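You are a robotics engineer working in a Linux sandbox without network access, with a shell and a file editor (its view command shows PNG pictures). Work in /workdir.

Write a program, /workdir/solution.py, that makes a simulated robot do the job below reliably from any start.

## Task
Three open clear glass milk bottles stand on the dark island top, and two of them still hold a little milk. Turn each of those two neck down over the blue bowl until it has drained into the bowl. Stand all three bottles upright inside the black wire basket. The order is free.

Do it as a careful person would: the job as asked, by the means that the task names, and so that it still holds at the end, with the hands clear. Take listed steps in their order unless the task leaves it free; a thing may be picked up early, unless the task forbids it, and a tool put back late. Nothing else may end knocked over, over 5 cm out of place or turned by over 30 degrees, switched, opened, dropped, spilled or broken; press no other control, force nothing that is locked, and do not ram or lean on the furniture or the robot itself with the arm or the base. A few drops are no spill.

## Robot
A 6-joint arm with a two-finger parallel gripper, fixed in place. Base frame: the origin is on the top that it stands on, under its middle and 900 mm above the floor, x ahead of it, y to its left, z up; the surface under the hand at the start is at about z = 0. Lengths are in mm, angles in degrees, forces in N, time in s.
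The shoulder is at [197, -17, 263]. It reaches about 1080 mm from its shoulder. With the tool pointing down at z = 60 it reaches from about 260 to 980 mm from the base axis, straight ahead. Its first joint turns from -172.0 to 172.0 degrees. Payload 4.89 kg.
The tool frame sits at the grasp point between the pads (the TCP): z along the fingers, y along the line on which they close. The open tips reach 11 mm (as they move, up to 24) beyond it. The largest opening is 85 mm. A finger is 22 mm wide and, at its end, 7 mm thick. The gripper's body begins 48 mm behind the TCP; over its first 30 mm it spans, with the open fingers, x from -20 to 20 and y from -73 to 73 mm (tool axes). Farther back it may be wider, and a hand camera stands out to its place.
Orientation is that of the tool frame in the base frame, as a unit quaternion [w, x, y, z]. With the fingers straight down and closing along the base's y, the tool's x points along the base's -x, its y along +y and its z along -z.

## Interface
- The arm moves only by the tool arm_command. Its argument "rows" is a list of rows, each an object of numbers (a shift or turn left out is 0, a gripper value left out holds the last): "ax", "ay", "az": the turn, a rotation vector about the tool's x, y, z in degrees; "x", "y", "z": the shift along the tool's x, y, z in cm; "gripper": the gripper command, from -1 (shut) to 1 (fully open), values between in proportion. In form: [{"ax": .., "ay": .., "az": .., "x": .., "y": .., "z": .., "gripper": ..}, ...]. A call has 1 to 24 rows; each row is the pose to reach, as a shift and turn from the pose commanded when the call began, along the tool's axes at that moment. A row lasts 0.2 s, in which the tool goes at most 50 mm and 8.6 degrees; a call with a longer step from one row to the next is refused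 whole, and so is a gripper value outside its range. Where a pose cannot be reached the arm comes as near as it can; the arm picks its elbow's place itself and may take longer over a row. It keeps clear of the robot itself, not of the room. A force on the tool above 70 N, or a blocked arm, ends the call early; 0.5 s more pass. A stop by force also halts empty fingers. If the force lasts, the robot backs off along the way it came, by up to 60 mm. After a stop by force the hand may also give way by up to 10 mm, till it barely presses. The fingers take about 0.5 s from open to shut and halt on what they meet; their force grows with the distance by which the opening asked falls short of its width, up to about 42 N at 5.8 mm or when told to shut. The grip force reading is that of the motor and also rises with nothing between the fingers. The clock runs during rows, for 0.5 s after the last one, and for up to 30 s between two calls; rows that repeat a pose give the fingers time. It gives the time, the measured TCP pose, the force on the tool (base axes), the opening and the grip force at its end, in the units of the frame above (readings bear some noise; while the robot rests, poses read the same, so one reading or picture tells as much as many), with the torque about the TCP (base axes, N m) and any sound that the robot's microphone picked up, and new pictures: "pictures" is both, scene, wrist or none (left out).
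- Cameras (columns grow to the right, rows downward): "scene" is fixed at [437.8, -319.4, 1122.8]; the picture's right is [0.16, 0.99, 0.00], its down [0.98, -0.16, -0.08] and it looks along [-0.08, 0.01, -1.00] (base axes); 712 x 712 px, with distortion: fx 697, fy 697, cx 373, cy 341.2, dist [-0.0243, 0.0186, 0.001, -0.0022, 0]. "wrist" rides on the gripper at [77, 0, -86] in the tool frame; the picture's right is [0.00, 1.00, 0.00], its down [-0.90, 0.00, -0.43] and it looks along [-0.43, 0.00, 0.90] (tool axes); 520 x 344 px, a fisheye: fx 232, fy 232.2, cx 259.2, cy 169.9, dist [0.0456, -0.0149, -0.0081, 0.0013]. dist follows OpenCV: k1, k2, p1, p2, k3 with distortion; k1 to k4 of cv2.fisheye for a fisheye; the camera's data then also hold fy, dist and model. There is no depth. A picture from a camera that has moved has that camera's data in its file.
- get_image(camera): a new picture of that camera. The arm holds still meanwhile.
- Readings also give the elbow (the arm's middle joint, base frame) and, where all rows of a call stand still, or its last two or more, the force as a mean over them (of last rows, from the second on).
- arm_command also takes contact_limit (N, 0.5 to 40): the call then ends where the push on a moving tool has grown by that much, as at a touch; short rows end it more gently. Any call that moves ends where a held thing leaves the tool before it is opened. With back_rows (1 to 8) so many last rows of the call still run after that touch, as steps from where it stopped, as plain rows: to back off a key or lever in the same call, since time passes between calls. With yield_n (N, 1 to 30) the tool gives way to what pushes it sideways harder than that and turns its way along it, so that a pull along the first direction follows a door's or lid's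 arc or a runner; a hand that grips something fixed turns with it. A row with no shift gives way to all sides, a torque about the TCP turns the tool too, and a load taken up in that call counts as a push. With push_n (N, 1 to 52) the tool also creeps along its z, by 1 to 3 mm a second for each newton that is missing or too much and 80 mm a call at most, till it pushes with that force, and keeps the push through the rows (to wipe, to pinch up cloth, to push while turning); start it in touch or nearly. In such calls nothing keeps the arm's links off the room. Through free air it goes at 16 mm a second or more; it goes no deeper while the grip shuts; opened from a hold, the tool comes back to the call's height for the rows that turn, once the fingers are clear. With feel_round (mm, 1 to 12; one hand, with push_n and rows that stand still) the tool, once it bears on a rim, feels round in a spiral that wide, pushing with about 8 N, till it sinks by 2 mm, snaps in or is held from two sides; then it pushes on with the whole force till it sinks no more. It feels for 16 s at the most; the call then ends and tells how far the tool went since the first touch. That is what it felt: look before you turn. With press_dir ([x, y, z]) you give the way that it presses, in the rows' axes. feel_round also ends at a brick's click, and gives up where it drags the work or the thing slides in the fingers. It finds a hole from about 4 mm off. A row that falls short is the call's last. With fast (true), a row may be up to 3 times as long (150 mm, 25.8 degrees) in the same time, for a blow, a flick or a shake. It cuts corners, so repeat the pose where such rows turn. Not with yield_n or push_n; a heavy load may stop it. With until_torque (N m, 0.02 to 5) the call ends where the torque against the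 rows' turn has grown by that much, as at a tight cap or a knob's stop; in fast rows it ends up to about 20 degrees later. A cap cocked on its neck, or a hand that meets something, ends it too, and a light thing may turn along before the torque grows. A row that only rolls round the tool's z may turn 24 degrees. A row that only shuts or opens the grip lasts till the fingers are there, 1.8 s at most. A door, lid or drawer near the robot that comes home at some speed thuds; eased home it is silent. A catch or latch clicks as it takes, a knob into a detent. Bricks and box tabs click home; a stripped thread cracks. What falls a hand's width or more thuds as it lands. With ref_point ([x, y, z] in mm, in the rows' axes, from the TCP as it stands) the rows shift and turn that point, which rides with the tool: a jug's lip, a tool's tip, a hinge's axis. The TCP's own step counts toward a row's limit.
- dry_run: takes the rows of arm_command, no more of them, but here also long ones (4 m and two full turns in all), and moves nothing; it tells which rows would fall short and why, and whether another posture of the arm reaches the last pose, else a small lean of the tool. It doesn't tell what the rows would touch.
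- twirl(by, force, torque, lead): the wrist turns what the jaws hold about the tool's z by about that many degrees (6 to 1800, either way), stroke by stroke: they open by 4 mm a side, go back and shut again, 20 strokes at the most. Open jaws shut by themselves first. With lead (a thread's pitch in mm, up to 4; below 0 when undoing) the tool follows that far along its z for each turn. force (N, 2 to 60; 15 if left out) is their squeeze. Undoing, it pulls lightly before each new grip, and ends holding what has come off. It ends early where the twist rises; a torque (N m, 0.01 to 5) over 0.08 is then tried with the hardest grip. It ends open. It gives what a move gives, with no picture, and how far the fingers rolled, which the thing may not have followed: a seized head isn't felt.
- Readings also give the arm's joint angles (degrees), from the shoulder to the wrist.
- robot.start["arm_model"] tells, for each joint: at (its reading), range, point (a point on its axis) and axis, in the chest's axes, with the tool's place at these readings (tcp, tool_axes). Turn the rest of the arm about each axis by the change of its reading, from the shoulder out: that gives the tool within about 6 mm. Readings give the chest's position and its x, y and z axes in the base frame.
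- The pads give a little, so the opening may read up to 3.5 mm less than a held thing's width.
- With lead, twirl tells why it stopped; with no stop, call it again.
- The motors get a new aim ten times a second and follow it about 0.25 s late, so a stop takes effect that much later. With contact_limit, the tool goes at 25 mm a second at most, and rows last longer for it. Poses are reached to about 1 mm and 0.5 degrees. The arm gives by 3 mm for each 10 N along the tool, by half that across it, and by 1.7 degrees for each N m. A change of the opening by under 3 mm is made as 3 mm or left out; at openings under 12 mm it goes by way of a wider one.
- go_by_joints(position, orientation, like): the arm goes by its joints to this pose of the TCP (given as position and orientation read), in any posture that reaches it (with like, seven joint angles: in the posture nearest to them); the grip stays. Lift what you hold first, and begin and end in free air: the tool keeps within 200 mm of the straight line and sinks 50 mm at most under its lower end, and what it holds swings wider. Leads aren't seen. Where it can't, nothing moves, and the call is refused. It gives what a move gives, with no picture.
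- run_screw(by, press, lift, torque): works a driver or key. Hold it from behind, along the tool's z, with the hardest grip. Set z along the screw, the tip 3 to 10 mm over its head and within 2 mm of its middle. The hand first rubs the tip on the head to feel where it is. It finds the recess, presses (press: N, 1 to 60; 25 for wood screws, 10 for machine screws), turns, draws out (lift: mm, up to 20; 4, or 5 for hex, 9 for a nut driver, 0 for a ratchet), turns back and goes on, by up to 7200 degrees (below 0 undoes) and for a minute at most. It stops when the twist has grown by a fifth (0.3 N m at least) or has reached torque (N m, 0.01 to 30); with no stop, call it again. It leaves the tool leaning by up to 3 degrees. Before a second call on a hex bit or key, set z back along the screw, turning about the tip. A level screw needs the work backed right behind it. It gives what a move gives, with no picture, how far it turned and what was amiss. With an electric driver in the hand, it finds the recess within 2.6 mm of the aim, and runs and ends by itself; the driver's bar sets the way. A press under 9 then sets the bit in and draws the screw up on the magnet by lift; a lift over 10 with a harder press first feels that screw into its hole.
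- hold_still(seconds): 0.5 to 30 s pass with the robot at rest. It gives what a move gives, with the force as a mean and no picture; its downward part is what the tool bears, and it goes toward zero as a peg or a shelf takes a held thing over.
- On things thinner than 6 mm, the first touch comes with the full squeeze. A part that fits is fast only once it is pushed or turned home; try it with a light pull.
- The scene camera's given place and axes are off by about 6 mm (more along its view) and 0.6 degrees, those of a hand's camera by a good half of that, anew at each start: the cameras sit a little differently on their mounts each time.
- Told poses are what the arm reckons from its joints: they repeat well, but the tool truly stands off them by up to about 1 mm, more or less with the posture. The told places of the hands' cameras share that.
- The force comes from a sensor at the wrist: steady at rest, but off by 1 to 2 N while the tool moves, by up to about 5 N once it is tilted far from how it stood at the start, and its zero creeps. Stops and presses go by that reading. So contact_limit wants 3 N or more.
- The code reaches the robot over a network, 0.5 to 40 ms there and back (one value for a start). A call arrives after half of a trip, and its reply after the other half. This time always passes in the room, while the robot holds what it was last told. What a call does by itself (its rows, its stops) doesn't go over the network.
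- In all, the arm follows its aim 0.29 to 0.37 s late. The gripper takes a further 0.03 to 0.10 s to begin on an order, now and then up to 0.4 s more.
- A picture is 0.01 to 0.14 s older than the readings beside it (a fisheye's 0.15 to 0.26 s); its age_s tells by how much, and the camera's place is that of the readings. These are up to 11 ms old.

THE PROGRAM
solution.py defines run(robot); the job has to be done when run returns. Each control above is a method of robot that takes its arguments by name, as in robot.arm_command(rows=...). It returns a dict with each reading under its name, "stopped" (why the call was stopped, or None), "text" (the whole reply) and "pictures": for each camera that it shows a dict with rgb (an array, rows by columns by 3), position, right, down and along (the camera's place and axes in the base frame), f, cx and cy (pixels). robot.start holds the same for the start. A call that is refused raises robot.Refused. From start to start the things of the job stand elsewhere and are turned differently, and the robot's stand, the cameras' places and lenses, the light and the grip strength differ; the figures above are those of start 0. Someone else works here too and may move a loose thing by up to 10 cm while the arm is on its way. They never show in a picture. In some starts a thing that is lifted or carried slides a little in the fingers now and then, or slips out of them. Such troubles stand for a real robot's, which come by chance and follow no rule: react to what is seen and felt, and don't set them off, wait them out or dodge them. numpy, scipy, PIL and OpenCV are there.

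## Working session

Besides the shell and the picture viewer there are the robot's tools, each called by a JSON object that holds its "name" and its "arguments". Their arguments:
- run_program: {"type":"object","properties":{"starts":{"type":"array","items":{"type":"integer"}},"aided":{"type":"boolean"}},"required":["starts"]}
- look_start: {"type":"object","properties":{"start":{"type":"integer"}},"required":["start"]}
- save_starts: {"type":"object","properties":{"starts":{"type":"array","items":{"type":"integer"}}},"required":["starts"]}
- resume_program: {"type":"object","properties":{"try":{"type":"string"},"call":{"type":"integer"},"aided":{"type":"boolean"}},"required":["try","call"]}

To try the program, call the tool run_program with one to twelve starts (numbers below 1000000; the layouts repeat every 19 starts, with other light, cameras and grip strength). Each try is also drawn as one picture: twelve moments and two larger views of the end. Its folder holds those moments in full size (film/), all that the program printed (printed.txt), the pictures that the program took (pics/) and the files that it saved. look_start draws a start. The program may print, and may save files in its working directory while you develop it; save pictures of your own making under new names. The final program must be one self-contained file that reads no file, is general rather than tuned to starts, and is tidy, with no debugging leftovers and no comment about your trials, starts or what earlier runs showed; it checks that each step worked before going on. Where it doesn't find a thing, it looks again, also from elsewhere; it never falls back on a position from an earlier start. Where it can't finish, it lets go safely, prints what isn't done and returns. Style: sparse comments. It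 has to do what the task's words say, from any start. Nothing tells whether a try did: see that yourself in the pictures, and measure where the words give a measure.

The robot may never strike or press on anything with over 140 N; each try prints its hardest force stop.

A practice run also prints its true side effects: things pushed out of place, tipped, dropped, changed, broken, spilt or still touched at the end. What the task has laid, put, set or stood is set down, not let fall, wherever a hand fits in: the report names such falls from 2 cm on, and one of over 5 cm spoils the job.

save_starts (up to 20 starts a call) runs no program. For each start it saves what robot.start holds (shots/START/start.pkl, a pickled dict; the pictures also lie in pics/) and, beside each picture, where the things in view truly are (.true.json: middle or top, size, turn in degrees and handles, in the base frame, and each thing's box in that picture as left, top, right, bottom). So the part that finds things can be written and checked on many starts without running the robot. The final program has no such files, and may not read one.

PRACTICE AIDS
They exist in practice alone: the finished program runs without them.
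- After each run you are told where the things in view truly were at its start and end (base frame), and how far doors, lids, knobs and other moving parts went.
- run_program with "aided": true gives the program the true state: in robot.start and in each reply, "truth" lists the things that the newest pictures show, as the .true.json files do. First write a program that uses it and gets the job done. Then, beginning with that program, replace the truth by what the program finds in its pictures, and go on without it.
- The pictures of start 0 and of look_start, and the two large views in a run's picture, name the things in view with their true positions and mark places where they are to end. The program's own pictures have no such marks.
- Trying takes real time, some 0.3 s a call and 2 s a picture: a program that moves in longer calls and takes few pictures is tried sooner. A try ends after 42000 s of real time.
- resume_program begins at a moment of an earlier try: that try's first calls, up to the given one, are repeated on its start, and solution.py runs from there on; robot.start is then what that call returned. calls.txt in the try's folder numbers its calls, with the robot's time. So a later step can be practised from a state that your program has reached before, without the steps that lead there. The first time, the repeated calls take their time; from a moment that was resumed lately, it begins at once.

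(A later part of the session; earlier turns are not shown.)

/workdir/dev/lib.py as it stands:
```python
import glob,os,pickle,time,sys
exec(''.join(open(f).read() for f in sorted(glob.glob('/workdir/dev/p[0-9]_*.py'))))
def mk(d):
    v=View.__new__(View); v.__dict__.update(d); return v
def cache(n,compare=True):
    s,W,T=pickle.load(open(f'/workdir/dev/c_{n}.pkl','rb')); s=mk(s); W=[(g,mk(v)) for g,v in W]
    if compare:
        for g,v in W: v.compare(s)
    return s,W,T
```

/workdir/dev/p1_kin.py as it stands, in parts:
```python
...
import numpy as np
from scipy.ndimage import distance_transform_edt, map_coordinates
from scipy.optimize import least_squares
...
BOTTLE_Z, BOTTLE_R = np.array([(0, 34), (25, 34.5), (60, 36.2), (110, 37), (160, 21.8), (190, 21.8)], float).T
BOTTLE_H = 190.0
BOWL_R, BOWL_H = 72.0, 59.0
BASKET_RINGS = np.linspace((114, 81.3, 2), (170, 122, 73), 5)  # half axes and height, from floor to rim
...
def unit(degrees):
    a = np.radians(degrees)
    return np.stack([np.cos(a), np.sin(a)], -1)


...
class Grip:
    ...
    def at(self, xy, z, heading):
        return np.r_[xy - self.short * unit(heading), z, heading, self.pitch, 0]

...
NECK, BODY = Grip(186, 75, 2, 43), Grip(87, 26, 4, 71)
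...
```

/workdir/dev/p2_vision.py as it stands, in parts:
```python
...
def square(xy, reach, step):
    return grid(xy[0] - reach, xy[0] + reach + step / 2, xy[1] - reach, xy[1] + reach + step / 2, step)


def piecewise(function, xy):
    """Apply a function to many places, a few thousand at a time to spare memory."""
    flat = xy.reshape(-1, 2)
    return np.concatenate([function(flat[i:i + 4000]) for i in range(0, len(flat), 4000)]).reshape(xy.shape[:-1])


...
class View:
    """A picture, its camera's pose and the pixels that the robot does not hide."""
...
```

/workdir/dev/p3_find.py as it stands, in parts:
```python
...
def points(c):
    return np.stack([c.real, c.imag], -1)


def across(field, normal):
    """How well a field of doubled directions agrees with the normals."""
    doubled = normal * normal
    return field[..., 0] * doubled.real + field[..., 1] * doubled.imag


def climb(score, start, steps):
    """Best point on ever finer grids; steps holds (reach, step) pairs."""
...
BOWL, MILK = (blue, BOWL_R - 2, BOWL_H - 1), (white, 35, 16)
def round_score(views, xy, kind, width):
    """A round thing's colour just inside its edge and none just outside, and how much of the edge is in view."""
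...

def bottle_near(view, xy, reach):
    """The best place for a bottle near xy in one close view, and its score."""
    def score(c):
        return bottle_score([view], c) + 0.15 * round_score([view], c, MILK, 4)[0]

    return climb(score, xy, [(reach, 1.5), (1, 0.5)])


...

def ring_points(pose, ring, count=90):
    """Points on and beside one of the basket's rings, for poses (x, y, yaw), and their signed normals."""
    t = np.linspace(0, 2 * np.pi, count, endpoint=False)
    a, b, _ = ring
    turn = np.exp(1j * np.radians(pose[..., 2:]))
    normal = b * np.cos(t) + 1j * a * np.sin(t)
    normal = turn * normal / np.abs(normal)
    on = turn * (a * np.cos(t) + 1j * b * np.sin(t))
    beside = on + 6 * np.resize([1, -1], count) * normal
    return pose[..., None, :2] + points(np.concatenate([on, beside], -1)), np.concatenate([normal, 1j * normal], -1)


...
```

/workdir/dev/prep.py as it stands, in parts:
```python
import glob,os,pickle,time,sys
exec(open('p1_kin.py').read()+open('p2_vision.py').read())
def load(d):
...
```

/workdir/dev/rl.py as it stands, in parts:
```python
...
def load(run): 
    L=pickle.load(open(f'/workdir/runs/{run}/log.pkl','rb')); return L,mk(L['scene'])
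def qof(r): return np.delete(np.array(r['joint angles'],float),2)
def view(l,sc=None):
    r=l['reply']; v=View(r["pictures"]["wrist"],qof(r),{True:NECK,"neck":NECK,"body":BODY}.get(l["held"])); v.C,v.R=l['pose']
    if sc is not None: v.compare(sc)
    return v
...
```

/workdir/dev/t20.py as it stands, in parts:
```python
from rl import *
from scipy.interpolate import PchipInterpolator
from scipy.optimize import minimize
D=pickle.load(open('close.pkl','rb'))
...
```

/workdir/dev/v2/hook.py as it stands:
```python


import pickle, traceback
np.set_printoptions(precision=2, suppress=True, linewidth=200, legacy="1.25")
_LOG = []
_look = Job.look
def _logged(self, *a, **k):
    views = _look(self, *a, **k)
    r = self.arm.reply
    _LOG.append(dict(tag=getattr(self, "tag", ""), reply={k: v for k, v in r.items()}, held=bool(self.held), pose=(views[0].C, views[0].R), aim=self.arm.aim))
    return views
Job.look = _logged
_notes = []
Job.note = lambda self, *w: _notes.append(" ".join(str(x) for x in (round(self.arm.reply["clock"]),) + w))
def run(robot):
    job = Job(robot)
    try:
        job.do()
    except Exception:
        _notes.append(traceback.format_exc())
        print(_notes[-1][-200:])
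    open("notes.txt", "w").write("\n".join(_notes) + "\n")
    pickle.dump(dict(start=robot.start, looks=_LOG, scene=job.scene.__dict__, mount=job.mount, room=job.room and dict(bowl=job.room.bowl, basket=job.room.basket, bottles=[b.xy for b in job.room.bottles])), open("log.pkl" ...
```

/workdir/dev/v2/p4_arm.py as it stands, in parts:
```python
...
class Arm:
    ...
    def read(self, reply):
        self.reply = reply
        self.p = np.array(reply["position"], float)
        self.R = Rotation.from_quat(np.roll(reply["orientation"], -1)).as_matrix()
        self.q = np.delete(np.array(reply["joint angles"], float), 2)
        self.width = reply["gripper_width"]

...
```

View /workdir/dev/a.png

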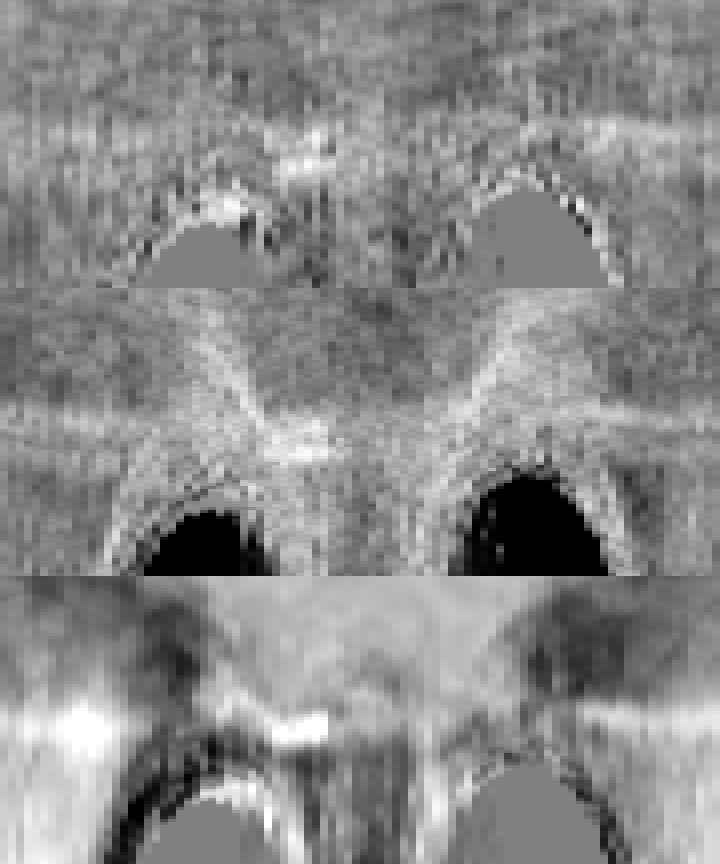

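```bash
cd /workdir/dev; mkdir -p v3; cp p[0-9]_*.py hook.py v3/; python - <<'E'
import re
s=open('p3_find.py').read()
a=s.index('def bottle_near'); b=s.index('def ring_points')
new='''def silhouette(C, xy):
    """Evenly spaced points on the outline of a bottle's body as cast on the top from C, and their normals."""
    z = np.arange(2, 126, 0.5)
    p = xy[:, :1] - C[0] + 1j * (xy[:, 1:] - C[1])
    r, scale = PROFILE(z), C[2] / (C[2] - z)
    turn = np.arccos(np.clip(-(r + PROFILE(z, 1) * (C[2] - z)) / (np.abs(p) + 1e-3), -1, 1))
    tangent = np.sin(turn) > 1e-6
    steps = np.abs(np.diff((np.abs(p) + r * np.exp(1j * turn)) * scale)) * (tangent[:, 1:] | tangent[:, :-1])
    length = np.cumsum(np.pad(steps, ((0, 0), (1, 0))) + 1e-6, 1)
    row = np.arange(len(xy))[:, None]
    r, turn, scale = (np.interp(row + np.arange(0.005, 1, 0.01), (row + length / length[:, -1:]).ravel(), a.ravel())
                      for a in np.broadcast_arrays(r, turn, scale))
    normal = np.exp(1j * (np.angle(p) + turn * np.resize([1, -1], 100)))
    return (p + r * normal) * scale + complex(*C[:2]), normal


def close_score(view, xy):
    """Edges on a bottle's outline and none just outside it, in one view from nearly above."""
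    cast, normal = silhouette(view.C, xy)
    on, off = (view.at(view.edges, points(cast + gap * normal)) for gap in (0, 4))
    weight = on[..., 2] * off[..., 2]
    contrast = across(on, normal) + np.hypot(on[..., 0], on[..., 1]) - 2 * np.hypot(off[..., 0], off[..., 1])
    return (contrast * weight).sum(-1) / (weight.sum(-1) + 10) + 0.5 * round_score([view], xy, MILK, 4)[0]


def bottle_near(view, xy):
    """The best place for a bottle near xy in one close view, and its score."""
    return climb(lambda c: close_score(view, c), xy, [(36, 1.5), (1, 0.5)])


'''
open('p3_find.py','w').write(s[:a]+new+s[b:])
s=open('p1_kin.py').read()
s=s.replace('from scipy.ndimage','from scipy.interpolate import PchipInterpolator\nfrom scipy.ndimage')
s=s.replace('BOTTLE_H = 190.0\n','PROFILE = PchipInterpolator((2, 8, 25, 60, 105, 120, 140, 160, 190), (33.4, 33.8, 35, 37.2, 37.4, 34.9, 29.3, 22.3, 21.8))\nBOTTLE_H = 190.0\n')
open('p1_kin.py','w').write(s)
E
cat > t27.py <<'E'
from rl import *
D=pickle.load(open(sys.argv[1] if len(sys.argv)>1 else 'close.pkl','rb'))
for d in D:
    if d['held']: continue
    v=mk(d['v']); t=d['true'][:2]; t0=time.time()
    xy,s=bottle_near(v,d['known']); dt=time.time()-t0
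    g=square(t,70,1.5).reshape(-1,2); S=piecewise(lambda c:close_score(v,c),g); e=np.linalg.norm(g-t,axis=1)
    print(d['id'],d['milk'],'off',t-d['known'],'err',xy-t,'%.2f false %.2f at %d'%(s,S[e>10].max(),e[e>10][S[e>10].argmax()]),'disc %.2f'%round_score([v],xy[None],MILK,4)[0][0],'camz %d %.2fs'%(v.C[2],dt))
E
python t27.py
```

```text
015.2:16 False off [0. 0.] err [-0.5  1. ] 0.40 false 0.35 at 11 disc -0.01 camz 346 0.09s
015.2:21 True off [ 0.  -0.5] err [ 2. -3.] 0.89 false 0.23 at 11 disc 0.52 camz 348 0.07s
015.2:26 False off [-3.  5.] err [-0.5  0.5] 0.49 false 0.18 at 10 disc -0.02 camz 346 0.07s
015.2:28 False off [-1. -1.] err [0.  0.5] 0.56 false 0.21 at 19 disc 0.01 camz 346 0.07s
015.2:33 True off [0.5 0. ] err [-0.5 -0.5] 0.75 false 0.33 at 26 disc 0.68 camz 348 0.07s
015.2:38 False off [2. 2.] err [0. 0.] 0.61 false 0.10 at 11 disc -0.06 camz 346 0.07s
015.2:39 False off [1. 0.] err [-1.   0.5] 0.75 false 0.13 at 45 disc 0.04 camz 346 0.07s
015.4:16 False off [0.5 0. ] err [ 1.  -0.5] 0.45 false 0.26 at 11 disc 0.01 camz 338 0.07s
015.4:21 True off [-1.  -0.5] err [-1.5 -0.5] 0.85 false 0.37 at 13 disc 0.42 camz 341 0.07s
015.4:26 False off [4. 2.] err [-1.   2.5] 0.63 false 0.08 at 64 disc 0.01 camz 338 0.07s
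015.4:31 True off [ 0.  -0.5] err [-2.  2.] 0.64 false 0.30 at 10 disc 0.69 camz 338 0.08s
015.4:35 True off [-3.  1.] err [ 1.  -2.5] 1.28 false 0.48 at 14 disc 0.62 camz 341 0.07s
015.4:40 False off [-1.  0.] err [ 1.5 -0.5] 0.54 false 0.28 at 10 disc -0.06 camz 338 0.07s
015.5:16 False off [-0.5  1. ] err [ 1.5 -1. ] 0.40 false 0.30 at 14 disc -0.04 camz 337 0.07s
015.5:21 True off [0. 0.] err [ 0.  -2.5] 0.68 false 0.28 at 10 disc 0.46 camz 338 0.08s
015.5:26 False off [2. 0.] err [-1.  2.] 0.72 false 0.20 at 17 disc 0.07 camz 335 0.08s
015.5:31 True off [0. 1.] err [ 1.5 -0.5] 0.61 false 0.28 at 10 disc 0.61 camz 340 0.07s
015.5:36 False off [1. 2.] err [0.5 1. ] 0.56 false 0.25 at 15 disc -0.03 camz 336 0.08s
015.6:16 False off [-0.5 -0.5] err [ 2.5 -1.5] 0.49 false 0.30 at 24 disc -0.03 camz 332 0.07s
015.6:18 False off [-1.  0.] err [ 2.5 -1.5] 0.56 false 0.29 at 22 disc -0.03 camz 334 0.07s
015.6:20 False off [-3.  2.] err [ 2.5 -1. ] 0.62 false 0.29 at 20 disc -0.05 camz 333 0.08s
015.6:25 True off [-1.  -1.5] err [4.5 0.5] 0.73 false 0.41 at 11 disc 0.72 camz 336 0.07s
015.6:27 True off [-3.  1.] err [4.5 0.5] 0.62 false 0.40 at 11 disc 0.73 camz 337 0.07s
015.6:32 False off [-6.  2.] err [1.5 0. ] 0.67 false 0.33 at 34 disc 0.01 camz 334 0.07s
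015.6:37 True off [-1.  -1.5] err [ 0.5 -1. ] 0.72 false 0.42 at 10 disc 0.62 camz 336 0.07s
015.6:42 False off [4. 9.] err [ 2.5 -1. ] 0.45 false 0.19 at 10 disc 0.02 camz 333 0.07s
015.8:16 False off [-0.5  0. ] err [1. 0.] 0.64 false 0.19 at 73 disc -0.00 camz 340 0.07s
015.8:17 False off [0. 0.] err [ 0.5 -0.5] 0.60 false 0.17 at 10 disc -0.00 camz 341 0.07s
015.8:22 True off [-0.5  0. ] err [1.  0.5] 0.66 false 0.35 at 10 disc 0.60 camz 344 0.07s
015.8:24 True off [-1. -1.] err [0.5 0.5] 0.71 false 0.34 at 10 disc 0.57 camz 343 0.07s
015.8:26 True off [0. 1.] err [0. 0.] 0.85 false 0.41 at 10 disc 0.67 camz 343 0.07s
015.8:28 True off [0. 1.] err [ 0. -1.] 0.79 false 0.36 at 10 disc 0.66 camz 342 0.07s
015.8:33 False off [ 2. 11.] err [-1.  1.] 0.56 false 0.25 at 15 disc 0.09 camz 341 0.07s
015.8:38 True off [-0.5  0.5] err [ 0.5 -1. ] 0.91 false 0.29 at 10 disc 0.61 camz 343 0.08s
015.8:40 True off [ 2. -1.] err [-1. -3.] 0.83 false 0.29 at 10 disc 0.75 camz 343 0.07s
015.8:45 False off [5. 8.] err [1. 1.] 0.80 false 0.17 at 11 disc -0.00 camz 341 0.07s
015.10:16 False off [0. 0.] err [0. 1.] 0.62 false 0.31 at 13 disc -0.03 camz 343 0.07s
015.10:21 True off [-0.5  0.5] err [3.5 1.5] 0.71 false 0.22 at 23 disc 0.76 camz 346 0.07s
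015.10:26 False off [0. 0.] err [0. 1.] 0.78 false 0.31 at 10 disc 0.07 camz 342 0.07s
015.10:31 True off [ 0.5 -2. ] err [-2.5 -2. ] 0.59 false 0.23 at 19 disc 0.65 camz 347 0.07s
015.10:36 False off [ 1. -2.] err [0.5 0. ] 0.67 false 0.15 at 14 disc -0.01 camz 342 0.07s
```

```bash
cd /workdir/dev; cat > t28.py <<'E'
from rl import *
ims=[]
for run in sys.argv[1:]:
    L,sc=load(run)
    for i,l in enumerate(L['looks']):
        if l['tag']=='drain':
            v=view(l); s=View(l['reply']['pictures']['scene'],qof(l['reply']),BODY); s.C,s.R=sc.C,sc.R
            b=l['room']['bowl']; c=b+np.vstack([[0,0],20*unit(np.arange(0,360,90)),40*unit(np.arange(0,360,90))])
            a,n=round_score([v],c,BOWL,10); a2,n2=round_score([s],c,BOWL,6); a3,n3=round_score([v,s],c,BOWL,6)
            print(run,i,'wrist',(a*100).round(),'%.2f'%n[0],'scene',(a2*100).round()[0],'%.2f'%n2[0],'both',(a3*100).round(),'cam',v.C[2].round(),np.linalg.norm(v.C[:2]-b).round())
            ims.append(cv2.resize(np.uint8(v.rgb),None,fx=.75,fy=.75))
while len(ims)%4: ims.append(ims[0]*0)
cv2.imwrite('a.png',np.vstack([np.hstack(ims[i:i+4]) for i in range(0,len(ims),4)])[...,::-1])
E
python t28.py 015_start2 015_start4 015_start5 015_start6 015_start8 015_start10
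```

```text
015_start2 24 wrist [43. 21. 21. 27. 18.  6.  1. 17.  5.] 0.31 scene 20.0 0.06 both [53.  8. 13. 17.  5. -1.  2. 12. -2.] cam 138.0 53.0
015_start2 36 wrist [ 52.  18.  22.  21.  25.   3. -12.   4.   7.] 0.31 scene 20.0 0.06 both [56.  8. 14. 13.  9. -6.  1.  5.  7.] cam 139.0 54.0
015_start4 24 wrist [38. 20. 30. -6. 33.  7. 10.  4. 14.] 0.29 scene 40.0 0.33 both [53. 13. 21. 13. 22. -2.  8.  7. 11.] cam 136.0 49.0
015_start4 38 wrist [ 44.  17.  28.  -1.  28.   7.  -3. -14.  14.] 0.29 scene 40.0 0.33 both [54. 10. 20. 13. 19.  1.  5. -3.  8.] cam 137.0 49.0
015_start5 24 wrist [45. 18. 19. 11. 20.  1. -8. 12. -4.] 0.29 scene 25.0 0.08 both [58. 14. 10. 11.  8.  1. -1. -1. -7.] cam 138.0 47.0
015_start5 34 wrist [40. 19. 15. 18. 19. -1. -8. 19.  2.] 0.29 scene 26.0 0.10 both [57. 14. 14. 10.  1. -2. -9.  7. -6.] cam 135.0 46.0
015_start6 30 wrist [ 44.  13.  10.   8.  18.  -4. -10.  10.   8.] 0.29 scene 54.0 0.31 both [64. 16. 11. 17.  8.  3.  2. 11.  3.] cam 133.0 49.0
015_start6 40 wrist [ 44.  10.  12.   9.  13. -13.  -8.  13.   4.] 0.29 scene 54.0 0.31 both [63. 11.  7. 10.  3. -1.  2.  5.  4.] cam 134.0 48.0
015_start8 31 wrist [48. 18. 23. 21. 22.  3. 10. 20. 12.] 0.31 scene 29.0 0.10 both [60. 10. 23. 12. 15.  1. 11. 15.  5.] cam 138.0 51.0
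015_start8 43 wrist [52. 13. 22. 10. 26. -7. -6. 15.  7.] 0.31 scene 25.0 0.08 both [59. 10. 21. 11. 12.  0.  7.  8. -6.] cam 137.0 51.0
015_start10 24 wrist [52. 10. 27.  9. 26. -0.  4.  8. 11.] 0.31 scene 0.0 0.00 both [54.  9. 16. 11. 16. -3.  9.  5.  7.] cam 141.0 51.0
015_start10 34 wrist [ 53.  13.  22.   3.  26. -11. -10.  12.  10.] 0.31 scene 0.0 0.00 both [55.  6. 12. 11. 16. -4. -4.  7.  3.] cam 136.0 51.0
```

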